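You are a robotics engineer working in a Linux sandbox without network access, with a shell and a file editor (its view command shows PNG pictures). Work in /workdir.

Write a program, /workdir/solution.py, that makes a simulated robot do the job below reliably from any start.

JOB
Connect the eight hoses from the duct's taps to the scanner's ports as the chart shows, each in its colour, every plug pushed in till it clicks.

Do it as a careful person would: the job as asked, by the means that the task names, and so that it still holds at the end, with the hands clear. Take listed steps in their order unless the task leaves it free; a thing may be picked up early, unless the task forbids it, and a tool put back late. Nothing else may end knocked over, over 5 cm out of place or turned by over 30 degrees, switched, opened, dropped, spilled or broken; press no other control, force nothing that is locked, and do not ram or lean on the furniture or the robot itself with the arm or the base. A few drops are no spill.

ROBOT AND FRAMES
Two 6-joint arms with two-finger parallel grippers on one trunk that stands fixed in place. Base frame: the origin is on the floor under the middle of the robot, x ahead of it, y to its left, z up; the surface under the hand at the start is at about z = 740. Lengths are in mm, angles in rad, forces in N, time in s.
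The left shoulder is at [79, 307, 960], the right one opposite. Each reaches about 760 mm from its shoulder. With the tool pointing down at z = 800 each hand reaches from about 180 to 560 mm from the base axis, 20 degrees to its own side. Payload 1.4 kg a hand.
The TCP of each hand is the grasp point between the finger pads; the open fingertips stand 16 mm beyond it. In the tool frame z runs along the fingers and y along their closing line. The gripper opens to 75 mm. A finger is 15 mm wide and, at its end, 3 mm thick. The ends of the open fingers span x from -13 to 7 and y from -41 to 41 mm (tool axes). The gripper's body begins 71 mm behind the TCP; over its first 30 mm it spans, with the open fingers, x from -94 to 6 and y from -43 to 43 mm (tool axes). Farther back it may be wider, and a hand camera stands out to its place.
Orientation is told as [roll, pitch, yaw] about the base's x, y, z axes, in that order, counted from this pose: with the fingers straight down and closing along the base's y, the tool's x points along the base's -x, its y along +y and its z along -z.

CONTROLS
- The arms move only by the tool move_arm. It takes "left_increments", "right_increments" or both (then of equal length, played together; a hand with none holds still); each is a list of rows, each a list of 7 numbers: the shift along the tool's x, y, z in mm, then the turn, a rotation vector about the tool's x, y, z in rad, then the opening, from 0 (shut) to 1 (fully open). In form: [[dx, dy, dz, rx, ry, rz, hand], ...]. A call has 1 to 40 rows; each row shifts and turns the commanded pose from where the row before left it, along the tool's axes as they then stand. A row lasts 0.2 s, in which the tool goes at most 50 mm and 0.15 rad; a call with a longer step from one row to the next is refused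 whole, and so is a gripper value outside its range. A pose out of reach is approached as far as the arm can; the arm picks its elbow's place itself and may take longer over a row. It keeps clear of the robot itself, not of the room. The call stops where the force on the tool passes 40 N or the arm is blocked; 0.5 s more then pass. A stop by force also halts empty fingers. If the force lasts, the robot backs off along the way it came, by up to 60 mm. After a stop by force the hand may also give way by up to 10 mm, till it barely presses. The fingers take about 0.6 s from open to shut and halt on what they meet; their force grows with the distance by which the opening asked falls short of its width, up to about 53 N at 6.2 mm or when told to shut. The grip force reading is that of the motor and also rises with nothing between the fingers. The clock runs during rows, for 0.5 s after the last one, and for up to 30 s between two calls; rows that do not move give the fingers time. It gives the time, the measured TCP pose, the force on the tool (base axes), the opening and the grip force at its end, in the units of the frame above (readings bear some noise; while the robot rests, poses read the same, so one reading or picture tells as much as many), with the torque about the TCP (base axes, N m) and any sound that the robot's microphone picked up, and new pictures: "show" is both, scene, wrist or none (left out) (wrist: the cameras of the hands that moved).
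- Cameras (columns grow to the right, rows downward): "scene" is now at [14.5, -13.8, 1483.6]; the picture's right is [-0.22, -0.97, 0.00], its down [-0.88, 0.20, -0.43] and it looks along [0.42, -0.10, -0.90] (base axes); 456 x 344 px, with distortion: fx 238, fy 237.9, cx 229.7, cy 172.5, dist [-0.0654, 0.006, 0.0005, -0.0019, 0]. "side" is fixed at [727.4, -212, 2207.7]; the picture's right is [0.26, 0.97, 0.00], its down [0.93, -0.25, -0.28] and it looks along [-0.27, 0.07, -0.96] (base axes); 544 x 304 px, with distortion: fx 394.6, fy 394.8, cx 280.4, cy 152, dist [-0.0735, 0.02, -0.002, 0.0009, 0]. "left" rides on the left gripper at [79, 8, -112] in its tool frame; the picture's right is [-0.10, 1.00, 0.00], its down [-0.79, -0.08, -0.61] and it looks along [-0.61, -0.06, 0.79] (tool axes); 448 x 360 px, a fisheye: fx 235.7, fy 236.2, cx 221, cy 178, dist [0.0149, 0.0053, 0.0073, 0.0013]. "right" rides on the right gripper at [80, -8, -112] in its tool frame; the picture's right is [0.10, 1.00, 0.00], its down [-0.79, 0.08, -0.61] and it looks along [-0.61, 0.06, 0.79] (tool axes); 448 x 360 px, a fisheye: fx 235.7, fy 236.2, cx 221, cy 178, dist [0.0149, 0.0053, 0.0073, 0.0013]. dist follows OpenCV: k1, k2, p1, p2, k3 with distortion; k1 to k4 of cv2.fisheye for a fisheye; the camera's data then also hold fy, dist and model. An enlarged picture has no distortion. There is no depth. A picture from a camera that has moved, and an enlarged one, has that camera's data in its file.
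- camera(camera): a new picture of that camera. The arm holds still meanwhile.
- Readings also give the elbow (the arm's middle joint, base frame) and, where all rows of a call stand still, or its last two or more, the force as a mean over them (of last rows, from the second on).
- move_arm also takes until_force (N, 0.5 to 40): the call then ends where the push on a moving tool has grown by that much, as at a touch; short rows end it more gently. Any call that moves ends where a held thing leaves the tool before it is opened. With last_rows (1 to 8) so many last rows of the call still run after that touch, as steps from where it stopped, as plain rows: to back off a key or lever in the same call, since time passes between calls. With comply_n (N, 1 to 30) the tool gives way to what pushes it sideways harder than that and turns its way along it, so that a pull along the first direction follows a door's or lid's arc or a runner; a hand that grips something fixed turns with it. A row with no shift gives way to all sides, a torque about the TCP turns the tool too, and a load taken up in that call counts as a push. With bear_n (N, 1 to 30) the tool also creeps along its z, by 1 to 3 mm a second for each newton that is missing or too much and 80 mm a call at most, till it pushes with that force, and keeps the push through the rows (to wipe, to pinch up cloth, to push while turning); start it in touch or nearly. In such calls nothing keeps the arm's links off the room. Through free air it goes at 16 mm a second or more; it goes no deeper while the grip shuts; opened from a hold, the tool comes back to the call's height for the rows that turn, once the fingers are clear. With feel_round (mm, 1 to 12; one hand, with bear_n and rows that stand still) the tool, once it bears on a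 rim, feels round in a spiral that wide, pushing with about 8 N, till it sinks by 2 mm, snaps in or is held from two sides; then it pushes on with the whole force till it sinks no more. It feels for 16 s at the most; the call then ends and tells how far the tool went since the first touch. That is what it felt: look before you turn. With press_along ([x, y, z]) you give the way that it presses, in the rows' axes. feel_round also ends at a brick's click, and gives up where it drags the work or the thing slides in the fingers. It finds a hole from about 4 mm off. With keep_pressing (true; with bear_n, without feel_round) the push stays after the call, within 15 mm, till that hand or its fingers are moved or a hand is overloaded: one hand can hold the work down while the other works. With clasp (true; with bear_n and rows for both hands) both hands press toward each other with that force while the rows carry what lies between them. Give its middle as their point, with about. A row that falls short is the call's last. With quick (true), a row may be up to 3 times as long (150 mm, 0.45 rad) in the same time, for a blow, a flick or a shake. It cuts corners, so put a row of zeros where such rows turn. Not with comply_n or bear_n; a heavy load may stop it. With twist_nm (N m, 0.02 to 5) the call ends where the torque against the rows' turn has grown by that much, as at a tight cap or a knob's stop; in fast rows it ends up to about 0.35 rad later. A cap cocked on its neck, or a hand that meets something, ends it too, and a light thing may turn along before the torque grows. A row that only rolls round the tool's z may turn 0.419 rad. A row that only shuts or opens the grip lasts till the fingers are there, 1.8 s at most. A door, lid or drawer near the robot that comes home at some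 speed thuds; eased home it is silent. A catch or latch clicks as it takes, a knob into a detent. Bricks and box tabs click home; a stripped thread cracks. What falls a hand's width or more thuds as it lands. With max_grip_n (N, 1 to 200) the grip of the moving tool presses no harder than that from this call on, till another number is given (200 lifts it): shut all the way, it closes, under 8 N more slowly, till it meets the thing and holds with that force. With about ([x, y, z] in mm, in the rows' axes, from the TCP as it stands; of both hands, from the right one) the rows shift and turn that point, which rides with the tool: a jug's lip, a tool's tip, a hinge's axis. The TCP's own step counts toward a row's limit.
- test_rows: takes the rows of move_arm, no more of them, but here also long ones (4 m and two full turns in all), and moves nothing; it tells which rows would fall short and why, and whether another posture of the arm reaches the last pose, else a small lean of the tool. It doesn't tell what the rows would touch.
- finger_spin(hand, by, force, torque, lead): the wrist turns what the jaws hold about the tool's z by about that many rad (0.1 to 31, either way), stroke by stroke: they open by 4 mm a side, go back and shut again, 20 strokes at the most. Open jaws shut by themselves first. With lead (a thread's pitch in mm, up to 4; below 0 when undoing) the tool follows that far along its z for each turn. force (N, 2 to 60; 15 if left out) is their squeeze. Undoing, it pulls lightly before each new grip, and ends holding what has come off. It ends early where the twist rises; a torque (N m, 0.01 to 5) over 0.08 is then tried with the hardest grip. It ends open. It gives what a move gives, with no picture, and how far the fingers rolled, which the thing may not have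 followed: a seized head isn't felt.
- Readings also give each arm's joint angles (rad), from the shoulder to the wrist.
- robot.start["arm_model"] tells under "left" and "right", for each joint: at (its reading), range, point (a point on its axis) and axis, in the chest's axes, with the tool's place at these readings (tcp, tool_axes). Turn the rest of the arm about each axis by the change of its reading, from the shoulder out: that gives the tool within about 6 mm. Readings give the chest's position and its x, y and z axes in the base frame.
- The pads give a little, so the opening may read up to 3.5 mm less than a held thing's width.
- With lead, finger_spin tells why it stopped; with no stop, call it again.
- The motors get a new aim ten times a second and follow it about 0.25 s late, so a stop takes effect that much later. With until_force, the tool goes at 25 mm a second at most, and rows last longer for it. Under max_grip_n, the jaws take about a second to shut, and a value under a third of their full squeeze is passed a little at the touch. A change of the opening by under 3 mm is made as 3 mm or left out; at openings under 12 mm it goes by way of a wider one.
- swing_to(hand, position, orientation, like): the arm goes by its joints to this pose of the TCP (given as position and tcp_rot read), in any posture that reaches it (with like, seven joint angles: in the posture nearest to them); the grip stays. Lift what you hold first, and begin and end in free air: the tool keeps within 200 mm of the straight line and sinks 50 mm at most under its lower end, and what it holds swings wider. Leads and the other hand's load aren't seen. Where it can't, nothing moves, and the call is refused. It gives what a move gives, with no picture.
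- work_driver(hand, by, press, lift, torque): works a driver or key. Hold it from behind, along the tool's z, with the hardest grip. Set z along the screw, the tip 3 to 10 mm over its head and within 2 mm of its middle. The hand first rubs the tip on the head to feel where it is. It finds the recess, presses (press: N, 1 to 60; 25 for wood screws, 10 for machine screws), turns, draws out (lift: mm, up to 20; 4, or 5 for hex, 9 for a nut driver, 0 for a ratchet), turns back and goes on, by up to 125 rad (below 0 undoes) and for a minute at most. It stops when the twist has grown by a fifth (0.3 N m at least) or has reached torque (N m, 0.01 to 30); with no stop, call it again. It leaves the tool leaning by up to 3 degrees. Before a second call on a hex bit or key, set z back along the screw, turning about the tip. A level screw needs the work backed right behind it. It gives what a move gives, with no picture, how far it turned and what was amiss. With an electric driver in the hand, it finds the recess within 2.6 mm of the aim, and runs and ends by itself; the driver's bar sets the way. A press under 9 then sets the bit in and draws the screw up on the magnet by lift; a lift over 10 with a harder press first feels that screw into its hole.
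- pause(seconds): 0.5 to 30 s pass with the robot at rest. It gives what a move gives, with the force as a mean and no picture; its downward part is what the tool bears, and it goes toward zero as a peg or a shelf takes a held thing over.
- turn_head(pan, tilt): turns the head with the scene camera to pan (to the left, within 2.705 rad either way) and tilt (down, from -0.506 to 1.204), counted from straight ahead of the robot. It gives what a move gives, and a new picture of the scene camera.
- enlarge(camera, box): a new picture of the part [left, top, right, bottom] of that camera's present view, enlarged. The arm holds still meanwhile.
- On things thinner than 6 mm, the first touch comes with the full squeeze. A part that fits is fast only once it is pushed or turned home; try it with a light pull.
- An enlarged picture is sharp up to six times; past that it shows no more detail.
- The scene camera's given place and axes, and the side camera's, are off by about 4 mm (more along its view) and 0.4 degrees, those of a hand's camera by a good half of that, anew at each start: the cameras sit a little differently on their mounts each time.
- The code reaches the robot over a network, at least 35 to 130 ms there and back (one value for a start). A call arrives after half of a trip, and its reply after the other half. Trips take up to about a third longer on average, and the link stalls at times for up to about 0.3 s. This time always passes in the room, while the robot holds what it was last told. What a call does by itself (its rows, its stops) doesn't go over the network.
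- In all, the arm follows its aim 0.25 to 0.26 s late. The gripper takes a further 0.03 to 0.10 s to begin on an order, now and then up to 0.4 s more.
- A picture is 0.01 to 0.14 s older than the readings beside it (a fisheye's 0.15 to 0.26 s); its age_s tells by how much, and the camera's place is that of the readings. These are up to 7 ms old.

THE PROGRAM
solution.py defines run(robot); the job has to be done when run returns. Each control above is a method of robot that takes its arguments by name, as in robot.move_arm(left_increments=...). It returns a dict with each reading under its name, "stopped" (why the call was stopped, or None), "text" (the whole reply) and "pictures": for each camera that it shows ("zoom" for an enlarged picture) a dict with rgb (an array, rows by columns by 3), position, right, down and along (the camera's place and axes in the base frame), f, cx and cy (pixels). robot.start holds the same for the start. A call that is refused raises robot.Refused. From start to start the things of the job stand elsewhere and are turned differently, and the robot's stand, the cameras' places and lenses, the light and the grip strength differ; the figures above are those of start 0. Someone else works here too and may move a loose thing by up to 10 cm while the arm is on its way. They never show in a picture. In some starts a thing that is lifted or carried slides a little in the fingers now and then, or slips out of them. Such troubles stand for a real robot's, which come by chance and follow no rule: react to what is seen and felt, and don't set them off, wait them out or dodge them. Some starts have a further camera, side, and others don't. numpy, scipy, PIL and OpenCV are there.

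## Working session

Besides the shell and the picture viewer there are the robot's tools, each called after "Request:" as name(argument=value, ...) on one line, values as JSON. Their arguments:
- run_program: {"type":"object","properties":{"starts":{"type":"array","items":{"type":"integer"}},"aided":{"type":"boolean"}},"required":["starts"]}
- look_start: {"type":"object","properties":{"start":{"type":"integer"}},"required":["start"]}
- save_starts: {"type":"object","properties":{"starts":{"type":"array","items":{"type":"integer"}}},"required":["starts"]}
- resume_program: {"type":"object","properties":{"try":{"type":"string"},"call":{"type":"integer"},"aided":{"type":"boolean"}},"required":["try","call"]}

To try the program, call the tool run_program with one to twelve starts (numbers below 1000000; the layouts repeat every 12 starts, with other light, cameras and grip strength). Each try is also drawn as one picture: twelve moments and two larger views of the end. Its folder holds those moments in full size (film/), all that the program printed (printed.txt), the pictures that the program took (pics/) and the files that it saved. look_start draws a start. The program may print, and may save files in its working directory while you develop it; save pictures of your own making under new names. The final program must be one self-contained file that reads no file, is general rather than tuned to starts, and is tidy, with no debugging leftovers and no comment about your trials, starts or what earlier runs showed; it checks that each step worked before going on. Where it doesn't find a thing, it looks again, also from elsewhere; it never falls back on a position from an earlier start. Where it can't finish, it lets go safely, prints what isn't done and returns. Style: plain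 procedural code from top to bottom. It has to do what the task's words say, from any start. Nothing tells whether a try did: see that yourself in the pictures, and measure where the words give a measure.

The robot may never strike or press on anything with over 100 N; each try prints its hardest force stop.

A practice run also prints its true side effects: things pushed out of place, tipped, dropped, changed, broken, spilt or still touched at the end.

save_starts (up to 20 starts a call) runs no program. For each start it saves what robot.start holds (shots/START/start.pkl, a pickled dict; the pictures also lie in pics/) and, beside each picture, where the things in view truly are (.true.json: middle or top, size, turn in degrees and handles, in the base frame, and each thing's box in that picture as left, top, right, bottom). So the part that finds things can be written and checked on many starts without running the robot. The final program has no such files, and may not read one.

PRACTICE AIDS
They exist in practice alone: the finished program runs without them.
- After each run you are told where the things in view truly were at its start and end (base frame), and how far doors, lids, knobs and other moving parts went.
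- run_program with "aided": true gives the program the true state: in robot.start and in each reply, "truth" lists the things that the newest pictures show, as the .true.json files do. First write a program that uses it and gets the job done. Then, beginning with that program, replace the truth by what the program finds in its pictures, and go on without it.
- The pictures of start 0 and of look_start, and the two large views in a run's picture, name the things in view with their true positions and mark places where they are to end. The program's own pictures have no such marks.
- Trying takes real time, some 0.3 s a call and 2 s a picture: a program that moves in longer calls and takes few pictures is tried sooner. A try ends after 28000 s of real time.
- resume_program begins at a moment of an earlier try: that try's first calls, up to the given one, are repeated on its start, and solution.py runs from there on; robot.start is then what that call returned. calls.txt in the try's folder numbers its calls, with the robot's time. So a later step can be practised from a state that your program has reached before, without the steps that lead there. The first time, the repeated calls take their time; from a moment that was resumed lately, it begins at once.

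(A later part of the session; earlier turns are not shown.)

```bash
cd /workdir; cat src/p3_rig.py src/p4_plugs.py
```

```text
# ---------------------------------------------------------------- the rig and the chart

def tint(rgb, colour):
    """How strongly each pixel has a hose colour, whatever its brightness: 0 for grey, about 0.6 for a plug."""
    r, g, b = np.moveaxis(rgb.astype(np.float32), -1, 0)
    if colour == "red":
        return (r - g - abs(g - b)) / (r + g + 20)
    return (np.minimum(b - r, 2.5 * (b - g))) / (b + r + 20)


def whiteness(rgb):
    return rgb.min(axis=2).astype(np.float32)


def spot_rig(pic):
    """The rig's frame in a plain head picture: a red and a blue block behind a dark box. None if it isn't there."""
    layers = [(np.clip(tint(pic["rgb"], colour) / 0.4, 0, 1), colour) for colour in ("red", "blue")]
    layers.append((np.clip(1.6 - 1.6 * pic["rgb"].max(axis=2) / np.percentile(pic["rgb"].max(axis=2), 70), 0, 1),
                   "scanner"))
    best = (0.0, None)
    for yaw in range(-21, 22, 3):
        axes = turn(UP * np.radians(yaw))
        origins = placed((UP * TABLE, axes), grid((120, 620, -440, 440), 4, 0))
        score = 1.0
        for layer, plate in layers:
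            names, (x0, x1, y0, y1) = PLATES[plate]
            middle = axes @ [(x0 + x1) / 2, (y0 + y1) / 2, HOLES[names[0]][2]]
            top = sample(layer, project(pic, origins + middle))
            size = np.array([y1 - y0, x1 - x0], int) // 4
            inner, outer = cv2.blur(top, tuple(size)), cv2.blur(top, tuple(size + 12))
            rim = (outer * np.prod(size + 12) - inner * np.prod(size)) / (np.prod(size + 12) - np.prod(size))
            score = score * np.maximum(inner - rim, 0)
        if score.max() > best[0]:
            best = (score.max(), (origins.reshape(-1, 3)[score.argmax()], axes))
    log("rig score", best[0], best[1] and best[1][0])  # DEV
    return best[1] if best[0] > 0.02 else None


def head_view(points, rows, columns):
    """What the head camera sees at a grid of points, pieced together from so many enlarged pictures."""
    strips = []
    for strip in np.array_split(points, rows):
        tiles = []
        for tile in np.array_split(strip, columns, axis=1):
            pic = close_up("scene", tile[::len(tile) - 1, ::tile.shape[1] - 1])
            tiles.append(sample(pic["rgb"], project(pic, tile)))
        strips.append(np.hstack(tiles))
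    return np.vstack(strips)


def peak(score):
    """Row and column of the highest score, to a fraction of a pixel, and that score."""
    r, c = np.unravel_index(score[1:-1, 1:-1].argmax(), np.subtract(score.shape, 2))
    lines = score[r:r + 3, c + 1], score[r + 1, c:c + 3]
    fraction = [np.clip((b - a) / max(4 * m - 2 * a - 2 * b, 1e-9), -1, 1) for a, m, b in lines]
    return np.add((r + 1, c + 1), fraction), score[r + 1, c + 1]


def study_plate(rig, plate):
    """Finds a plate's holes in enlarged pictures; returns the frame that fits them and the plate's look."""
    names, bounds = PLATES[plate]
    holes = np.array([HOLES[name] for name in names])
    area = np.add(bounds, (-18, 18, -18, 18))
    white = whiteness(head_view(placed(rig, grid(area, 0.5, holes[0, 2])), 1, len(names) // 4))
    radius = np.linalg.norm(grid((-7, 7, -7, 7), 0.5, 0), axis=2)
    ring = blur(np.select([radius < 3.2, radius < 4.1], [0.0, 1.0], 0.4).astype(np.float32), 1.0)
    score = np.pad(cv2.matchTemplate(white, ring, cv2.TM_CCOEFF_NORMED), 14)
    cells = ((holes[:, :2] - area[::2]) * 2).astype(int)
    spread = cv2.dilate(score, disc(7))
    cells += peak(sum(spread[r - 32:r + 33, c - 32:c + 33] for r, c in cells))[0].astype(int) - 32
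    cells = np.clip(cells, 8, np.subtract(score.shape, 9))
    peaks = [peak(score[r - 8:r + 9, c - 8:c + 9]) for r, c in cells]
    log(plate, "holes", np.round([p[1] for p in peaks], 2))  # DEV
    if min(p[1] for p in peaks) < 0.3:
        raise Trouble(f"the holes of the {plate} plate are not all in view")
    found = (cells - 8 + [p[0] for p in peaks]) / 2 + area[::2]
    known, seen = holes[:, :2] @ [1, 1j], found @ [1, 1j]
    factor, offset = np.polyfit(known, seen, 1)
    log("   fit", abs(factor), np.degrees(np.angle(factor)), np.round(abs(factor * known + offset - seen), 2))  # DEV
    where = grid(bounds, 0.5, 0)[..., :2] @ [1, 1j] * factor + offset - area[::2] @ [1, 1j]
    look = sample(white, 2 * np.stack([where.imag, where.real], -1))
    axes = rig[1] @ turn(UP * np.angle(factor))
    middle = placed(rig, [*found.mean(0), holes[0, 2]])
    return (middle - axes @ holes.mean(0), axes), look


def glyphs(white, heights):
    """The white signs of such heights (pixels) in an upright picture: (row, column, shape) of each."""
    white = np.clip(white, 0, 255).astype(np.uint8)
    mask = cv2.threshold(white, 0, 1, cv2.THRESH_OTSU)[1]
    _, labels, boxes, _ = cv2.connectedComponentsWithStats(mask, connectivity=4)
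    signs = []
    for label, (x, y, w, h, size) in enumerate(boxes):
        if label and heights[0] <= h <= heights[1] and 0.2 * h < w < 1.4 * h and size > 0.25 * w * h:
            shape = blur(cv2.resize((labels[y:y + h, x:x + w] == label).astype(np.float32), (24, 24)), 1.2).ravel()
            signs.append((y + h / 2, x + w / 2, unit(shape - shape.mean() + 1e-6)))
    return signs


def read_chart(rig):
    """The chart's rows as (tap, port, colour); its signs are compared with those printed beside the holes."""
    known = {}
    for plate, (names, bounds) in PLATES.items():
        for name in names:
            row, column = ((HOLES[name][:2] - bounds[::2]) * 2).astype(int)
            signs = glyphs(STATE["look"][plate][2:row - 10, max(column - 32, 2):column + 30][::-1, ::-1], (16, 70))
            if not signs:
                raise Trouble(f"the sign of hole {name} is not in view")
            known[name] = min(signs, key=lambda sign: abs(sign[1] - 30))[2]
    board = placed((np.array([288.0, 0, 40]), turn([0, np.radians(-69), 0])), grid((20, 290, -220, 220), 1, 0))
    rgb = head_view(placed(rig, board), 1, 1)[::-1, ::-1]
    letters, digits = [], []
    for row, column, shape in glyphs(whiteness(rgb), (24, 48)):
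        tile = rgb[max(int(row) - 18, 0):int(row) + 18, max(int(column) - 20, 0):int(column) + 20]
        shares = {colour: (tint(tile, colour) > 0.25).mean() for colour in ("red", "blue")}
        colour = max(shares, key=shares.get)
        (letters if shares[colour] > 0.25 else digits).append((row, column, shape, colour))
    if len(letters) != len(TAPS) or len(digits) != len(PORTS):
        raise Trouble("the chart is not wholly in view")
    taps, ports = ([list(names)[k] for k in linear_sum_assignment(
        [[-sign[2] @ known[name] for name in names] for sign in signs])[1]]
        for signs, names in ((letters, TAPS), (digits, PORTS)))
    log("chart", np.round([s[2] @ known[n] for s, n in zip(letters + digits, taps + ports)], 2))  # DEV
    apart = [[5 * abs(d[0] - l[0]) + (d[1] - l[1] if d[1] > l[1] else 9999) ** 1.1 for d in digits] for l in letters]
    return [(taps[i], ports[j], letters[i][3]) for i, j in zip(*linear_sum_assignment(apart))]


def study_rig():
    """Finds the rig, keeps the frame and look of each plate, and returns the chart's rows."""
    trouble = Trouble("the rig is not in view")
    for pan, tilt in ((0, 0.95), (0.3, 0.85), (-0.3, 0.85), (0, 1.1), (0, 0.7)):
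        rig = spot_rig(turn_head(pan, tilt))
        if rig is not None:
            try:
                studied = {plate: study_plate(rig, plate) for plate in PLATES}
                STATE["frame"] = {plate: frame for plate, (frame, _) in studied.items()}
                STATE["look"] = {plate: look for plate, (_, look) in studied.items()}
                return read_chart(STATE["frame"]["scanner"])
            except Trouble as error:
                trouble = error
    raise trouble

# ---------------------------------------------------------------- seeing plugs

def around(x, radius, degrees):
    return np.array([x, radius * np.cos(np.radians(degrees)), radius * np.sin(np.radians(degrees))])


def prism(sections, sides=12):
    """Corners of a solid about the x axis, from its (x, radius) sections."""
    return np.array([around(x, radius, 360 * k / sides) for x, radius in sections for k in range(sides)])


# A plug in its own frame: origin in the middle of the coloured six-sided body, x toward the pin, a flat facing z.
BODY = prism([(-11.0, 7.0), (-10.0, 8.0), (10.0, 8.0), (11.0, 7.0)], 6)
COLLAR = prism([(11.0, 5.8), (12.5, 5.8)])
PIN = prism([(12.5, 3.0), (23.6, 3.0), (25.0, 2.1)])
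CONE = prism([(-11.0, 4.5), (-14.0, 4.5), (-20.0, 3.0)])
STUB = prism([(-20.0, 2.25), (-28.0, 2.25)])
TIP = np.array([25.0, 0.0, 0.0])
LYING = TABLE + 7.0


def plug_axes(pin, facing):
    """Axes of a plug with this pin direction and one flat turned as near as may be to facing."""
    side = unit(np.cross(facing, pin))
    return np.column_stack([unit(pin), side, np.cross(unit(pin), side)])


def colour_share(rgb, colour):
    """From 0 to 1: whether each pixel shows a hose colour."""
    return np.clip((tint(rgb, colour) - 0.12) / 0.2, 0, 1)


def shrunk(pic, factor):
    """A picture with fewer pixels."""
    factor = min(factor, 1.0)
    rgb = cv2.resize(pic["rgb"], None, fx=factor, fy=factor, interpolation=cv2.INTER_AREA)
    return {**pic, "rgb": rgb, "f": pic["f"] * factor,
            "cx": (pic["cx"] + 0.5) * factor - 0.5, "cy": (pic["cy"] + 0.5) * factor - 0.5}


def outside(pic, points, pixels):
    """How far pixels lie outside the outline of a convex solid; below zero inside it."""
    flat = project(pic, points)
    hull = flat[cv2.convexHull(flat.astype(np.float32), returnPoints=False).ravel()]
    edges = np.roll(hull, -1, axis=0) - hull
    normals = edges[:, ::-1] * (1, -1) / np.maximum(np.linalg.norm(edges, axis=1), 1e-9)[:, None]
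    return (pixels @ normals.T - (hull * normals).sum(1)).max(1)


def drawn(pic, plug, pixels, soft):
    """Where a plug in this pose would show its colour."""
    def cover(part):
        return 0.5 - 0.5 * np.tanh(outside(pic, placed(plug, part), pixels) / soft)
    body, stub = cover(BODY), cover(STUB)
    end_on = (np.asarray(pic["position"]) - plug[0]) @ plug[1][:, 0]
    if end_on > 11:
        body *= (1 - cover(COLLAR)) * (1 - cover(PIN))
    elif end_on < -11:
        body *= 1 - cover(CONE)
    return np.maximum(body, stub if end_on < 0 else stub * (1 - cover(CONE)))


def fit_plug(pic, share, guesses, spread):
    """The plug pose near the best of the guesses that explains the coloured pixels, and its misfit.

    spread is how far the pose may stray from the guess: along the picture's axes (mm), then about the plug's (degrees).
    """
    scale = pic["f"] / ((guesses[0][0] - pic["position"]) @ camera_axes(pic)[:, 2])
    every = np.argwhere(np.ones_like(share))[:, ::-1]
    near = every[np.linalg.norm(every - project(pic, guesses[0][0]), axis=1) < 30 * scale]
    near = near[::len(near) // 2500 + 1]
    seen = blur(share, scale)[near[:, 1], near[:, 0]]
    guess = min(guesses, key=lambda plug: np.sum((drawn(pic, plug, near, 1.3 * scale) - seen) ** 2))

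    def posed(x):
        return guess[0] + camera_axes(pic) @ (x * spread)[:3], guess[1] @ turn(np.radians(x * spread)[3:])

    x = np.zeros(6)
    for soft in (1.5 * scale, max(0.4 * scale, 0.9)):
        edge = np.min([outside(pic, placed(posed(x), part), every) for part in (BODY, PIN, CONE, STUB)], axis=0)
        pixels = every[(edge < 2.5 * soft) & (edge > -max(4 * soft, 4 * scale))]
        pixels = pixels[::len(pixels) // 2500 + 1]
        if len(pixels) < 50:
            return guess, 1.0
        seen = blur(share, 0.75 * soft)[pixels[:, 1], pixels[:, 0]]
        x = solve(lambda x: drawn(pic, posed(x), pixels, soft) - seen, x, 0.4, 0.02)
    plug = posed(x)
    pixels = every[np.minimum(outside(pic, placed(plug, BODY), every) - 1.5 * scale,
                              outside(pic, placed(plug, np.r_[PIN, STUB]), every)) < 0]
    error = abs(drawn(pic, plug, pixels, 0.9) - share[pixels[:, 1], pixels[:, 0]])
    return plug, float(np.mean(error)) if len(error) > 50 else 1.0


def plug_edges(pic, plug):
    """Short pieces of the edges that a camera sees of a plug between the fingers: their ends in the plug's frame."""
    eye = (pic["position"] - plug[0]) @ plug[1]
    front = np.degrees(np.arctan2(eye[2], eye[1]))
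    pieces = []
    for (x0, r0), (x1, r1) in (((13, 3), (15.2, 3)), ((15.2, 3), (17.4, 3)), ((20.6, 3), (23.3, 3)),
                               ((11.4, 5.8), (12.3, 5.8)), ((-11.7, 4.5), (-13.6, 4.5)), ((-15, 4.25), (-19, 3.25))):
        pieces += [(around(x0, r0, front + side), around(x1, r1, front + side)) for side in (-88, 88)]
    for x, radius in ((25, 2.1), (23.6, 3), (12.5, 5.8), (-20, 3)):
        pieces += [(around(x, radius, front + a), around(x, radius, front + a + 40)) for a in (-60, -20, 20)]
    for corner in range(0, 360, 60):
        if np.cos(np.radians(corner - front)) > 0.65:
            pieces += [(around(x, 8, corner), around(x + 4.5, 8, corner)) for x in (-9, -4.5, 0, 4.5)]
        if np.cos(np.radians(corner + 30 - front)) > 0.3:
            for x, radius in ((-11, 7), (-10, 8), (10, 8), (11, 7)):
                marks_along = np.linspace(around(x, radius, corner), around(x, radius, corner + 60), 9)
                pieces += [(marks_along[1], marks_along[4]), (marks_along[4], marks_along[7])]
    return np.array(pieces)


def refine_plug(pic, plug, spread):
    """Lays a plug's edges on those of the picture; returns the pose and how well they meet (0 to 1)."""
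    scale = pic["f"] / np.linalg.norm(plug[0] - pic["position"])
    image = blur(np.sqrt(np.maximum(pic["rgb"], 0).astype(np.float32) + 4), 0.7)

    def posed(x):
        return plug[0] + camera_axes(pic) @ (x * spread)[:3], plug[1] @ turn(np.radians(x * spread)[3:])

    x = np.zeros(6)
    for reach in (0.8, 0.6, 0.4, 0.3, 0.25):
        pieces = plug_edges(pic, posed(x))
        ends = project(pic, placed(posed(x), pieces))
        along = ends[:, 1] - ends[:, 0]
        normals = along[:, ::-1] * (1, -1) / np.linalg.norm(along, axis=1)[:, None]
        offsets = np.linspace(-2, 2, 61) * reach * scale
        lines = ends[:, 0, None] + normals[:, None] * offsets[:, None]
        profiles = np.mean([sample(image, lines + s * along[:, None]) for s in np.linspace(0, 1, 9)], axis=0)
        slopes = np.linalg.norm(np.gradient(profiles, offsets, axis=1), axis=2)
        crest = (slopes >= np.roll(slopes, 1, 1)) & (slopes >= np.roll(slopes, -1, 1))
        best = (crest * np.sqrt(slopes) * np.exp(-0.5 * (offsets / (reach * scale))**2)).argmax(1)
        weights = np.minimum(slopes[np.arange(len(best)), best] * scale / 2, 1)
        targets = ends.mean(1) + normals * offsets[best, None]

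        def gaps(x):
            return ((project(pic, placed(posed(x), pieces.mean(1))) - targets) * normals).sum(1) / scale

        x = solve(lambda x: weights * gaps(x), x, 0.35 * reach, 0.015, rounds=4)
    STATE["edges"] = pieces, gaps(x), weights, targets, normals  # DEV
    return posed(x), float(np.mean(weights * np.exp(-0.5 * (gaps(x) / 0.12)**2)))


def lumps(share, radius):
    """Middles (pixels) and half widths of the coloured patches that are thicker than twice this radius."""
    depth = cv2.distanceTransform(np.pad(share > 0.5, 1).astype(np.uint8), cv2.DIST_L2, 5)[1:-1, 1:-1]
    smooth = blur(depth, 0.7 * radius)
    tops = (smooth == cv2.dilate(smooth, disc(2 * int(1.5 * radius) + 1))) & (depth > radius)
    return [(np.array([c, r], float), depth[r, c]) for r, c in np.argwhere(tops)]


def sharpened(pic, plug, depths=(-4, 0, 4), leans=(0,)):
    """The best edge fit from starts that are shifted along the view (mm) and leant toward it (degrees)."""
    view = unit(plug[0] - pic["position"])
    starts = [(plug[0] + view * depth + plug[1][:, 0] * shift,
               turn(unit(np.cross(view, plug[1][:, 0])) * np.radians(lean)) @ plug[1] @ turn([np.radians(roll), 0, 0]))
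              for depth, lean, shift, roll in itertools.product(depths, leans, (-0.7, 0.7), (-20, 0, 20))]
    spread = [2, 2, 5, 8, 6, 3]
    return refine_plug(pic, max((refine_plug(pic, start, spread) for start in starts), key=lambda fit: fit[1])[0], spread)


def lying_plugs(pic, share, spread):
    """The plugs that lie on the table in a picture, each with its misfit."""
    found = []
    for pixel, _ in lumps(share, 4.8 * pic["f"] / (pic["position"][2] - LYING) * max(-pic["along"][2], 0.5)):
        ray = sight_line(pic, pixel)
        if ray[2] < -0.3:
            middle = pic["position"] + ray * (LYING - pic["position"][2]) / ray[2]
            guesses = [(middle, plug_axes(level(bearing), UP)) for bearing in range(0, 360, 12)]
            found.append(fit_plug(pic, share, guesses, spread))
    return [(plug, misfit) for plug, misfit in found if misfit < 0.27]


def hanging_plugs(pic, share, expected, reach):
    """The plugs that hang within reach (mm) of a place in a picture, each with its misfit."""
    found = []
    along = camera_axes(pic)[:, 2]
    for pixel, half_width in lumps(share, 5.5 * pic["f"] / ((expected - pic["position"]) @ along + reach)):
        ray = sight_line(pic, pixel)
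        middle = pic["position"] + ray / (ray @ along) * pic["f"] * 7.4 / half_width
        if np.linalg.norm(middle - expected) < reach + 25:
            across = unit(np.cross(ray, UP))
            guesses = [(middle, plug_axes(turn(np.radians(ray * swing + across * lean)) @ -UP, ray) @ turn([roll, 0, 0]))
                       for swing in range(-60, 61, 12) for lean in (-18, 0, 18) for roll in (0, np.pi / 6)]
            found.append(fit_plug(pic, share, guesses, [4, 4, 15, 15, 15, 15]))
    return [(plug, misfit) for plug, misfit in found if misfit < 0.27 and np.linalg.norm(plug[0] - expected) < reach]
```

```bash
cd /workdir; cat src/p5_plates.py src/p6_grips.py
```

```text
# ---------------------------------------------------------------- seeing holes

def plate_of(name):
    return next(plate for plate, (names, _) in PLATES.items() if name in names)


def hole_frame(name):
    """A hole's place and the plate's axes, as the head camera saw them."""
    frame = STATE["frame"][plate_of(name)]
    return placed(frame, HOLES[name]), frame[1]


def hole_pattern(name, step):
    """Points of the plate around a hole, in the hole's frame, and how white the plate is there."""
    x0, x1, y0, y1 = PLATES[plate_of(name)][1]
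    points = grid((x0 + 0.5, x1 - 1, max(y0 + 1, HOLES[name][1] - 64), min(y1 - 1, HOLES[name][1] + 64)), step, 0)
    look = sample(blur(STATE["look"][plate_of(name)], 0.8 * step), 2 * (points[..., 1::-1] - (y0, x0)))
    return points - HOLES[name] * (1, 1, 0), look


def marks(white, valid, sigma):
    """Small bright and dark marks of a picture, with its shading taken out and a spread of 1."""
    valid = valid.astype(np.float32)
    fine, coarse = (blur(white * valid, s) / np.maximum(blur(valid, s), 1e-3) for s in (sigma, 4 * sigma + 3))
    relief = (fine - coarse) * valid
    return relief / max(np.sqrt(np.sum(relief**2) / max(valid.sum(), 1)), 1e-3)


def search_hole(pic, name, hole):
    """Frames near the expected one in which a hand camera's picture resembles the plate, the best first."""
    step, reach = 1.5, 24
    points, look = hole_pattern(name, step)
    pattern = marks(look, np.ones_like(look), 1.0)
    area = grid(np.r_[points[0, 0, 0], points[-1, -1, 0], points[0, 0, 1], points[-1, -1, 1]]
                + step * reach * np.array([-1, 1, -1, 1]), step, 0)
    white = blur(np.minimum(whiteness(pic["rgb"]) + 1, 200), 1.5)
    found = []
    for *lean, rise in itertools.product((-6, -3, 0, 3, 6), (-6, -3, 0, 3, 6), (-4, 0, 4), range(-21, 22, 7)):
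        frame = hole[0] + UP * rise, turn(np.radians(lean)) @ hole[1]
        view = sample(white, project(pic, placed(frame, area)))
        relief = np.clip(marks(view, view > 0, 1.0), -2, 2.5)
        cell, score = peak(cv2.matchTemplate(relief, pattern, cv2.TM_CCOEFF_NORMED))
        found.append((score, (placed(frame, [*(cell - reach) * step, 0]), frame[1])))
    return [frame for _, frame in sorted(found, key=lambda item: -item[0])]


def fit_hole(pic, name, hole, plug, spread, sigmas):
    """The hole's frame that lays the plate's pattern best on a picture, and how well (1 is perfect).

    spread is how far the frame may stray: along the picture's axes (mm), then in its turn (degrees).
    """
    def posed(x):
        return hole[0] + camera_axes(pic) @ (x * spread)[:3], turn(np.radians(x * spread)[3:]) @ hole[1]

    def relief(x):
        return marks(sample(white, project(pic, placed(posed(x), points))), valid, 1.0)[valid]

    x, score = np.zeros(6), 0.0
    for sigma in sigmas:
        points, look = hole_pattern(name, sigma)
        white = blur(whiteness(pic["rgb"]), 0.5 * sigma + 0.3)
        pixels = project(pic, placed(posed(x), points))
        valid = ((pixels > 6) & (pixels < np.subtract(white.shape[::-1], 7))).all(axis=2)
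        for part in (BODY, PIN):
            valid &= outside(pic, placed(plug, part), pixels.reshape(-1, 2)).reshape(valid.shape) > 3
        if valid.mean() < 0.2:
            return hole, 0.0
        pattern = marks(look, valid, 1.0)[valid]
        x = solve(lambda x: relief(x) - pattern, x, 1.2, 0.03, rounds=14)
        score = float(np.mean(relief(x) * pattern))
    return posed(x), score

# ---------------------------------------------------------------- holding plugs

# In the tool's frame: the camera's line of sight to the fingertips, the way a held pin points, and where
# the middle of a plug comes to sit when it is taken from the table or in the air.
SIGHT = unit([-79.0, 0.0, 112.0])
PIN_WAY = unit([np.sin(np.radians(54)), 0.0, np.cos(np.radians(54))])
TABLE_GRIP = np.array([-2.1, 0.0, 13.4])
AIR_GRIP = np.array([2.3, 0.0, 11.6])
HANDOVER_HEIGHT = 1000.0


def held_plug(hand):
    """The held plug's frame in the base frame."""
    tool, held = pose(hand), STATE["held"][hand]
    return placed(tool, held[0]), tool[1] @ held[1]


def note_held(hand, plug):
    position, axes = pose(hand)
    STATE["held"][hand] = axes.T @ (plug[0] - position), axes.T @ plug[1]


def holds(hand):
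    """Whether a plug is still between the fingers."""
    if hand in STATE["held"] and not 11.0 < reading(hand, "grip_width") < 17.0:
        log("LOST", hand, reading(hand, "grip_width"))  # DEV
        del STATE["held"][hand]
    return hand in STATE["held"]


def carry(goals, speed=170.0):
    """Moves hands and checks that they get there with what they hold."""
    holding = [hand for hand in SIDE if holds(hand)]
    if move(goals, speed)["stopped"]:
        raise Trouble("an arm was held up")
    if not all([holds(hand) for hand in holding]):
        raise Trouble("a plug slipped out")


def inspect(hand, colour, pic=None):
    """Measures how the plug sits in the fingers; with a picture given, the last measure is kept to if it fits."""
    plug, quality = held_plug(hand), 0.0
    if pic is not None:
        plug, quality = refine_plug(pic, plug, [1, 1, 1, 2, 1.5, 1.5])
        log("  track", hand, quality)  # DEV
    if quality < 0.55:
        pic = close_up(hand, placed(held_plug(hand), [TIP, -0.8 * TIP]), 8)
        small = shrunk(pic, 560 / pic["f"])
        plug = held_plug(hand)
        guesses = [(plug[0] + plug[1][:, 0] * shift, plug[1]) for shift in range(-9, 10, 3)]
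        plug, misfit = fit_plug(small, colour_share(small["rgb"], colour), guesses, [4, 4, 0.1, 0.1, 0.1, 1])
        plug, quality = sharpened(pic, plug, (-7, -3.5, 0, 3.5, 7), (-12, 0, 12))
        dev_plug("held", hand, pic, plug, misfit, quality)  # DEV
        if misfit > 0.4:
            raise Trouble("the plug does not show between the fingers")
    note_held(hand, plug)


def grip_fault(hand):
    """How far the grip is from one that can push the plug home; up to 1 will do."""
    middle, axes = STATE["held"][hand]
    pin = axes[:, 0]
    lean = np.degrees(np.arctan2(pin[0], pin[2]))
    past_tips = (middle - (5, 0, 16)) @ pin
    return max(abs(lean - 53) / 10, abs(pin[1]) / 0.15, abs(past_tips + 6) / 5, abs(middle @ SIGHT - 6) / 9.5)


def close_on(hand, colour, plug):
    """Shuts the fingers on a plug and checks the hold."""
    note_held(hand, (plug[0] - pose(hand)[1][:, 1] * ((plug[0] - pose(hand)[0]) @ pose(hand)[1][:, 1]), plug[1]))
    grip(hand, 0)
    if not holds(hand):
        raise Trouble("the fingers did not close on the plug")


def taking_pose(hand, plug, lean_back=0.0):
    """The tool pose that takes a hanging plug from the hand's own side; leaning back (degrees) clears the hose."""
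    pin = turn([0, np.radians(lean_back), 0]) @ PIN_WAY
    axes = plug_axes(plug[1][:, 0], level(-68 * SIDE[hand])) @ plug_axes(pin, SIGHT).T
    return plug[0] - axes @ AIR_GRIP, axes


def showing_pose(hand, y):
    """The pose in which a hand, rolled on its side, lets the hose hang down beside it toward the robot."""
    return (np.array([460.0, y, HANDOVER_HEIGHT + 240]),
            tool_axes(-72 * SIDE[hand], 82) @ turn(UP * np.radians(90 * SIDE[hand])))


def hanging_place(hand, tool):
    """About where the free plug hangs under a hand in this pose."""
    hose = -tool[1] @ STATE["held"][hand][1][:, 0]
    return tool[0] + 95 * unit(hose * (1, 1, 0)) - 240 * UP


def find_hanging(hand, colour, expected, reach):
    pic = close_up(hand, expected, 0.75 * reach + 28)
    small = shrunk(pic, 4 * np.linalg.norm(expected - pic["position"]) / pic["f"])
    found = hanging_plugs(small, colour_share(small["rgb"], colour), expected, reach)
    if not found:
        return None
    plug, misfit = min(found, key=lambda fit: fit[1] + np.linalg.norm(fit[0][0] - expected) / 2000)
    quality = 0  # DEV
    if reach < 30:
        plug, quality = sharpened(pic, plug, leans=(-8, 8))
    dev_plug("hanging", hand, pic, plug, misfit, quality)  # DEV
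    return plug


def take_hanging(hand, colour):
    """Takes the plug that hangs under the other hand."""
    holder = OTHER[hand]
    tool = showing_pose(holder, 20 * SIDE[holder])
    expected = hanging_place(holder, tool)
    STATE["opening"][hand] = 1.0
    for shift in (20 * UP, -40 * UP, 70 * UP):
        position, axes = taking_pose(hand, (expected + shift, plug_axes(-UP, level(0))))
        carry({holder: tool, hand: (position - 120 * axes @ SIGHT, axes)})
        call("pause", seconds=1.5)
        plug = find_hanging(hand, colour, expected, 120)
        if plug is not None:
            log("  hangs at", (plug[0] - expected).round())  # DEV
            plug = plug[0], plug_axes(-UP, level(0))
            break
    for standoff, lean_back in ((60, 1), (24, 1), (0, 1), (0, 3.5), (0, 5), (0, 6), (0, 6), (0, 6)):
        if plug is None:
            raise Trouble("the hanging plug is not in view")
        position, axes = taking_pose(hand, plug, lean_back)
        STATE["opening"][hand] = 40 / 75
        carry({hand: (position - standoff * axes @ SIGHT, axes)}, 100)
        plug = (standoff < 30 and find_hanging(hand, colour, plug[0], 25)) or find_hanging(hand, colour, plug[0], 70)
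        if plug is not None and not standoff:
            off = pose(hand)[1].T @ (plug[0] - pose(hand)[0]) - AIR_GRIP
            if abs(off @ PIN_WAY) < 2.3 and -6 < off @ SIGHT < 4.5 and abs(off[1]) < 6:
                break
    else:
        raise Trouble("the hanging plug does not come between the fingers")
    close_on(hand, colour, plug)
    inspect(hand, colour)
```

```bash
cd /workdir; cat src/p7_table.py src/p8_insert.py src/p9_main.py
```

```text
# ---------------------------------------------------------------- hoses on the table

def box(x, y, z):
    return np.array(list(itertools.product(x, y, z)), float)


def arches():
    """Boxes, in the rig's frame, round the hoses that are already connected."""
    return [box((-12, 180), (min(TAPS[tap][1], PORTS[port][1]) - 12, max(TAPS[tap][1], PORTS[port][1]) + 12), (40, 195))
            for tap, port, _ in STATE["done"]]


SCANNER, DUCT = box((-48, 20), (-180, 180), (0, 42)), box((120, 200), (-238, 238), (0, 110))
CHART = box((265, 420), (-222, 222), (0, 350))


def hand_points(opening):
    """Points on the fingers, the gripper and its camera, in the tool's frame."""
    fingers = [box(x, (-opening / 2 - thick, opening / 2 + thick), (z,))
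               for x, thick, z in (((-11, 5), 3, 16), ((-16, 6), 7, -12), ((-30, 6), 17, -40))]
    return np.vstack([*fingers, box((-94, -45, 6), (-43, 0, 43), (-71, -101, -160)), box((65, 93), (-22, 22), (-126, -98))])


def reaches(hand, position, axes, room=0.08):
    """Whether the hand gets to a pose with room to spare in its joints, clear of the robot's platform."""
    points = placed((position, axes), hand_points(32))
    on_platform = (points[:, 0] < 181) & (abs(points[:, 1]) < 450) & (points[:, 2] < 900)
    return slack(hand, position, axes) >= room and not on_platform.any()


def is_free(hand, position, axes, opening, room=0.08):
    """Whether the hand reaches a pose and is clear there of the rig."""
    origin, rig_axes = STATE["frame"]["scanner"]
    local = (placed((position, axes), hand_points(opening)) - origin) @ rig_axes
    return reaches(hand, position, axes, room) and not any(
        ((local > solid.min(0) - 6) & (local < solid.max(0) + 6)).all(axis=1).any()
        for solid in (SCANNER, DUCT, CHART, *arches()))


def survey(colour, side):
    """The head camera's view of the table on one side of the rig, as if from straight above, and its hose colour."""
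    rig = STATE["frame"]["scanner"]
    bounds = (150, 770, *np.sort(np.round(rig[0][1] + side * np.array([110, 600]))))
    eye = turn_head(np.arctan2(np.mean(bounds[2:]), 400), 0.95)["position"]
    pic = {"rgb": head_view(grid(bounds, 1, LYING), 2, 2), "position": eye, "right": (0, 1, 0), "down": (1, 0, 0),
           "along": (0, 0, -1), "f": eye[2] - LYING, "cx": eye[1] - bounds[2], "cy": eye[0] - bounds[0]}
    share = colour_share(pic["rgb"], colour)
    for solid in (box((132, 184), (-199, 199), (70, 110)), CHART, *arches()):
        cv2.fillConvexPoly(share, cv2.convexHull(project(pic, placed(rig, solid)).astype(np.int32)), 0)
    return pic, share


def plan_grasp(hand, plug, pic, share):
    """The cost and tool pose of the best way to take a lying plug; None if there is none."""
    bearing = np.degrees(np.arctan2(plug[1][1, 0], plug[1][0, 0]))
    lanes = placed(plug, np.vstack([grid((-12, 10, 11, 22), 1, -4), grid((-12, 10, -22, -11), 1, -4)]))
    crowding = float(sample(share, project(pic, lanes)).mean())
    plans = []
    for lean, skew in itertools.product((-36, -25, -12, 2, 16), (0, -7, 7, -14, 14)):
        axes = tool_axes(bearing + 180 + skew, lean)
        position = plug[0] - axes @ TABLE_GRIP
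        if is_free(hand, position, axes, 32) and is_free(hand, position - 70 * axes @ SIGHT, axes, 32, 0.03):
            plans.append((30 * crowding + (lean > -36) * (2.5 + lean / 40) + (skew / 14)**2, position, axes))
    return min(plans, key=lambda plan: plan[0], default=None)


def best_grasp(hand, pic, share, spread, expected=None):
    """The lying plug in a picture that is easiest to take, and the tool pose for it; None if there is none."""
    choices = []
    for plug, misfit in lying_plugs(pic, share, spread):
        plan = plan_grasp(hand, plug, pic, share)
        if plan is not None:
            failures = sum(np.linalg.norm(plug[0][:2] - place[:2]) < 25 for place in STATE["failed at"])
            detour = 0.0 if expected is None else np.linalg.norm(plug[0][:2] - expected[:2]) / 20
            choices.append((plan[0] + 8 * misfit + 2.5 * failures + detour, plug, plan[1:]))
    dev_choices(hand, pic, choices)  # DEV
    return min(choices, key=lambda choice: choice[0], default=None)


def pick_plug(hand, colour, plug, tool):
    """Takes a lying plug, looking at it again with the hand's camera on the way down."""
    STATE["failed at"].append(plug[0])
    STATE["opening"][hand] = 50 / 75
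    above = tool[0] - 70 * tool[1] @ SIGHT
    carry({hand: (above + UP * 50, tool[1]) if slack(hand, above + UP * 50, tool[1]) > 0.03 else (above, tool[1])})
    for standoff in (70, 20, 0, 0, 0):
        STATE["opening"][hand] = (50 if standoff > 30 else 32) / 75
        carry({hand: (tool[0] - standoff * tool[1] @ SIGHT, tool[1])}, 120)
        pic = close_up(hand, plug[0], 70 if standoff > 30 else 34)
        small = shrunk(pic, 3.5 * np.linalg.norm(plug[0] - pic["position"]) / pic["f"])
        choice = best_grasp(hand, small, colour_share(small["rgb"], colour), [4, 4, 5, 4, 4, 15], plug[0])
        if choice is None or (standoff < 30 and np.linalg.norm(choice[1][0][:2] - plug[0][:2]) > 16):
            raise Trouble("the plug is not where it was seen")
        plug = choice[1]
        if standoff < 30:
            plug, quality = sharpened(pic, plug)
            dev_plug("lying", hand, pic, plug, 0, quality)  # DEV
        tool = plug[0] - choice[2][1] @ TABLE_GRIP, choice[2][1]
        off = tool[0] - pose(hand)[0]
        if not standoff and abs(off @ plug[1][:, 0]) < 2.3 and abs(off @ tool[1][:, 1]) < 5 and off[2] > -2.0:
            break
    close_on(hand, colour, plug)
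    carry({hand: rise(hand, pose(hand)[0][2] + 110)}, 100)
    inspect(hand, colour)
    STATE["failed at"].pop()


def hold_up(hand):
    """Lifts a hose clear of the table, beside the rig, with the hose swinging round in front of the hand."""
    x, y, _ = pose(hand)[0]
    carry({hand: in_line(hand, (np.clip(x, 340, 440), y, 1060), 30)})
    carry({hand: in_line(hand, (430, y, HANDOVER_HEIGHT + 240), 60, 90 * SIDE[hand])})


def pick_up(hand, colour):
    """Picks a hose of this colour up by one of its plugs."""
    park("left", "right")
    pic, share = survey(colour, SIDE[hand])
    choice = best_grasp(hand, pic, share, [3, 3, 0.01, 0.01, 0.01, 15])
    if choice is None:
        raise Trouble(f"no {colour} plug can be taken")
    pick_plug(hand, colour, choice[1], choice[2])
    hold_up(hand)

# ---------------------------------------------------------------- pushing plugs home

def plug_tip(hand):
    return placed(held_plug(hand), TIP)


def upright(hand, heading, tip, normal=UP):
    """The tool pose that puts the held plug's tip at this place, its pin against normal and the hand toward heading."""
    held = STATE["held"][hand]
    axes = plug_axes(-normal, level(heading)) @ plug_axes(held[1][:, 0], SIGHT).T
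    return tip - axes @ placed(held, TIP), axes


def expected_hole(hand, name):
    """Where a hand will find a hole by its own readings, which differ from the head camera's."""
    place, axes = hole_frame(name)
    return place + STATE["hole offset"][hand], axes


def best_heading(hand, name, place):
    """The heading (degrees) nearest to the arm's own in which a hand reaches a hole and stays clear of the hoses."""
    inward = -SIDE[hand]
    wanted = inward * arm_bearing(hand, place)
    if name in TAPS:
        hoses = [(tap, port) for tap, port, _ in STATE["chart"] if -inward * (TAPS[name] - TAPS[tap])[1] >= 0]
        beyond = max(-inward * (0.45 * TAPS[tap] + 0.55 * PORTS[port] - TAPS[name])[1] for tap, port in hoses)
        wanted = max(wanted, np.degrees(np.arctan2(beyond + 72, 92)))
    else:
        wanted = np.clip(wanted, 10, 42)
    for heading in sorted(range(0, 81, 2), key=lambda heading: abs(heading - wanted)):
        if all(reaches(hand, *upright(hand, inward * heading, place + UP * height)) for height in (-15, 60)):
            return inward * heading
    raise Trouble(f"hole {name} is out of reach")


def hover(hand, name, height):
    """The pose with the held plug's tip at this height over a hole."""
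    place = expected_hole(hand, name)[0]
    return upright(hand, best_heading(hand, name, place), place + UP * height)


def find_hole(hand, name):
    """The frame of a hole as the camera of the hand above it sees it."""
    expected = expected_hole(hand, name)
    pic = close_up(hand, expected[0], 85)
    fits = [fit_hole(pic, name, frame, held_plug(hand), [8, 8, 8, 5, 5, 5], (2.5, 1.2))
            for frame in search_hole(pic, name, expected)[:3]]
    hole, score = max(fits, key=lambda fit: fit[1])
    dev_hole("find", hand, name, pic, hole, score)  # DEV
    if score < 0.6:
        raise Trouble(f"hole {name} is not in view")
    STATE["hole offset"][hand] = hole[0] - hole_frame(name)[0]
    return hole


def watch_hole(hand, name, colour, hole):
    """Measures anew how the plug sits in the fingers and where the hole is; None if the hole doesn't show.

    From low down the plate's distance can't be judged, so there it is taken from the arm's readings.
    """
    pic = close_up(hand, [hole[0], placed(held_plug(hand), -0.4 * TIP)], 30)
    inspect(hand, colour, pic)
    spread = [3, 3, 2, 1, 1, 1] if (pic["position"] - hole[0]) @ hole[1][:, 2] > 42 else [3, 3, 0.01, 0.4, 0.4, 0.1]
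    seen, score = fit_hole(pic, name, hole, held_plug(hand), spread, (2.5, 1.2, 0.6))
    dev_hole("watch", hand, name, pic, seen, score)  # DEV
    return seen if score > 0.45 else None


def landing(hand, hole):
    """How far ahead and left of the hole the tip lands if the shoulder lowers it, and its height over the plate.

    Also gives how each of the three changes with the joints (mm per rad).
    """
    q, tip, normal = joints(hand), plug_tip(hand), hole[1][:, 2]
    left = level(np.degrees(q[0]) + 90)
    rates = jacobian(hand, q, tip)
    ahead = unit(np.cross(left, normal))
    ways = np.array([ahead - normal * (ahead @ rates[:, 1]) / (normal @ rates[:, 1]), np.cross(normal, ahead), normal])
    return ways @ (tip - hole[0]), ways @ rates


def depth_in(hand, hole):
    """How deep the pin is in the hole, from where the camera's line of sight to the hole passes the pin."""
    eye, (middle, axes) = hand_camera(hand)["position"], held_plug(hand)
    return TIP[0] - np.linalg.lstsq(np.column_stack([axes[:, 0], eye - hole[0]]), eye - middle, rcond=None)[0][0]


def nudge(hand, joint, change):
    """Turns one joint a little while the others stay where their friction holds them."""
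    before, way = joints(hand), np.eye(6)[joint] * np.sign(change)
    aim = np.where(way, before + change + STATE["sag"][hand] + way * FRICTION, STATE["aim"][hand])
    play({hand: [aim, aim]})
    note_sag(hand, before, way)
    log("  nudge", joint, round(1000 * change, 1), "got", np.round(1000 * (joints(hand) - before), 1))  # DEV


def pushing(hand, force):
    """How far the joints' commands have to lead for the plug's tip to push with this force (N)."""
    return jacobian(hand, joints(hand), plug_tip(hand)).T @ force / 1000 / STIFFNESS


def planar_steps(hand):
    """The joint steps that take the tip 1 mm forward, 1 mm down, or pitch the hand about it by 1 degree."""
    q = joints(hand)
    rates = jacobian(hand, q, plug_tip(hand))[:, 1:4]
    return np.pad(np.linalg.inv([level(np.degrees(q[0])) @ rates, -rates[2], np.degrees([1, 1, 1])]).T, ((0, 0), (1, 2)))


def line_up(hand, name, colour, heading, hole, aside):
    """Brings the tip just over the plate, a little short of the hole and aside mm left of it; None if it fails."""
    for tries in range(12):
        (ahead, left, height), rates = landing(hand, hole)
        normal = unit(hole[1][:, 2] + 0.035 * level(heading))
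        lean = angle_between(held_plug(hand)[1][:, 0], -normal)
        if not (tries and -10 < ahead < -4 and abs(left) < 5 and 3 < height < 10 and lean < 2.5):
            goal = hole[0] + hole[1][:, 2] * (6.5 if tries else 22) - 4.5 * level(np.degrees(joints(hand)[0]))
            carry({hand: upright(hand, heading, goal, normal)}, 60)
        elif abs(left - aside) > 0.5 + 0.07 * tries:
            nudge(hand, 4, (aside - left) / rates[1, 4])
        else:
            return hole
        hole = watch_hole(hand, name, colour, hole)
        if hole is None:
            break
    return None


def slide_in(hand, hole, beyond):
    """Sets the tip down, slides it forward under a light load to beyond mm past the hole, and presses it in."""
    (ahead, _, height), rates = landing(hand, hole)
    forward, down, _ = planar_steps(hand)
    load = pushing(hand, -hole[1][:, 2])
    start = STATE["aim"][hand].copy()
    start[1] = joints(hand)[1] + STATE["sag"][hand][1] + FRICTION[1] - height / rates[2, 1]
    aims = [start, start, start + 1.5 * load, start + 3 * load, start + 3 * load]
    aims += [start + 3 * load + forward * way for way in np.linspace(0, beyond - ahead, 9)[1:]]
    aims += [start + force * load - forward * ahead + down * depth
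             for force, depth in ((5, 3), (8, 6), (9, 8), (5, 8), (2, 8), (0.5, 8))]
    play({hand: aims})


def enter(hand, name, colour):
    """Puts the held plug's pin into a hole as far as it slides freely; returns the hole's frame."""
    sag = STATE["sag"][hand]
    for aside, beyond in ((0, 3), (0, 5), (1.2, 3), (-1.2, 3), (0, 7), (2.2, 4), (-2.2, 4), (0, 3)):
        inspect(hand, colour)
        hole = find_hole(hand, name)
        hole = line_up(hand, name, colour, best_heading(hand, name, hole[0]), hole, aside)
        if hole is not None:
            dev_try(hand, name, hole)  # DEV
            slide_in(hand, hole, beyond)
            hole = watch_hole(hand, name, colour, hole)
            log("ENTER", hand, name, aside, hole and depth_in(hand, hole))  # DEV
        if hole is not None and depth_in(hand, hole) > 5 and abs(landing(hand, hole)[0][1]) < 4:
            return hole
        STATE["sag"][hand] = sag
        carry({hand: rise(hand, pose(hand)[0][2] + 50)}, 60)
    raise Trouble(f"the pin does not find hole {name}")


def press(hand, normal, force):
    """Pushes the pin along the hole with this force (N), rocking it a little; returns whether it clicked.

    The push slants forward, and outward if need be, as the command of the soft arm has to stay clear of the robot.
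    """
    rest = joints(hand) + STATE["sag"][hand]
    forward = unit(pose(hand)[1][:, 2] * (1, 1, 0))
    for extra in np.arange(0, 0.45, 0.03):
        lead = pushing(hand, force * ((0.3 + 0.6 * extra) * forward + 0.7 * extra * level(0) - normal))
        if reaches(hand, *arm_pose(hand, rest + lead), 0.02):
            break
    rock = 2.5 * planar_steps(hand)[2]
    leads = [lead / 2, lead, lead + rock, lead - rock, lead + rock, lead - rock, lead / 2, lead / 30, lead / 30]
    log("  press", force, "extra", extra)  # DEV
    return "snap" in play({hand: [np.clip(rest + lead, LOW, HIGH) for lead in leads]}, quick=True)["text"]


def seat(hand, name, colour, hole):
    """Pushes an entered plug till it clicks."""
    for force in (27, 32, 38, 44, 50, 50):
        if depth_in(hand, hole) > 11.8 or press(hand, hole[1][:, 2], force):
            log("SEAT", hand, name, force)  # DEV
            return
        hole = watch_hole(hand, name, colour, hole) or hole
    raise Trouble(f"the plug does not click into hole {name}")


def let_go(*hands):
    """Opens the fingers round their plugs and draws them back."""
    for hand in hands:
        STATE["held"].pop(hand, None)
        STATE["opening"][hand] = 26 / 75
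    play({hand: [joints(hand) + STATE["sag"][hand]] * 3 for hand in hands})
    goals = {}
    for hand in hands:
        STATE["aim"][hand] = joints(hand) + STATE["sag"][hand]
        position, axes = pose(hand)
        ways = [UP * 20 - back * axes @ SIGHT for back in (36, 24, 12)]
        goals[hand] = position + next((way for way in ways if reaches(hand, position + way, axes, 0.02)), UP * 20), axes
    move(goals, 100)

# ---------------------------------------------------------------- the job

def side_by_side(near, height):
    """Carries both plugs, pins down, to in front of the robot; the near hand's is the farther out."""
    carry({hand: upright(hand, -50 * SIDE[hand], np.array([430 if hand == near else 370, 95 * SIDE[hand], height]))
           for hand in SIDE})


def secure(near, colour):
    """Gets both plugs of one hose into the two hands, each in a grip that can push it home."""
    for _ in range(8):
        holding = [hand for hand in SIDE if holds(hand)]
        if not holding:
            pick_up(near, colour)
        elif len(holding) == 1:
            take_hanging(OTHER[holding[0]], colour)
        else:
            side_by_side(near, 1020)
            for hand in SIDE:
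                inspect(hand, colour)
            worst = max(SIDE, key=grip_fault)
            log("faults", [round(grip_fault(hand), 2) for hand in SIDE])  # DEV
            if grip_fault(worst) <= 1:
                return
            side_by_side(near, 1100)
            let_go(worst)
    raise Trouble("the plugs do not sit well in the fingers")


def connect(tap, port, colour):
    """Connects one hose. Both pins are entered before either is pushed home, so that till then all can be undone."""
    near = "left" if TAPS[tap][1] > 0 else "right"
    holes = {near: tap, OTHER[near]: port}
    secure(near, colour)
    dev_checkpoint()  # DEV
    for heights in ((130, 170), (55, 55)):
        carry({hand: hover(hand, name, height) for (hand, name), height in zip(holes.items(), heights)})
    entered = {hand: enter(hand, name, colour) for hand, name in holes.items()}
    for hand, name in holes.items():
        seat(hand, name, colour, entered[hand])
    let_go(*SIDE)
    STATE["done"].append((tap, port, colour))
    park(*SIDE)


def run(robot):
    if not dev_restore(robot):  # DEV
        begin(robot)
        park(*SIDE)
        STATE["chart"] = sorted(study_rig(), key=lambda row: (row[2] != "red", abs(TAPS[row[0]][1])))
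    for row in STATE["chart"]:
        if row not in STATE["done"]:
            log("======", row); dev_checkpoint()  # DEV
            try:
                connect(*row)
            except Trouble as trouble:
                log("TROUBLE", trouble); print(row, trouble)
                if STATE["held"]: break
    print(len(STATE["done"]), "done")
```

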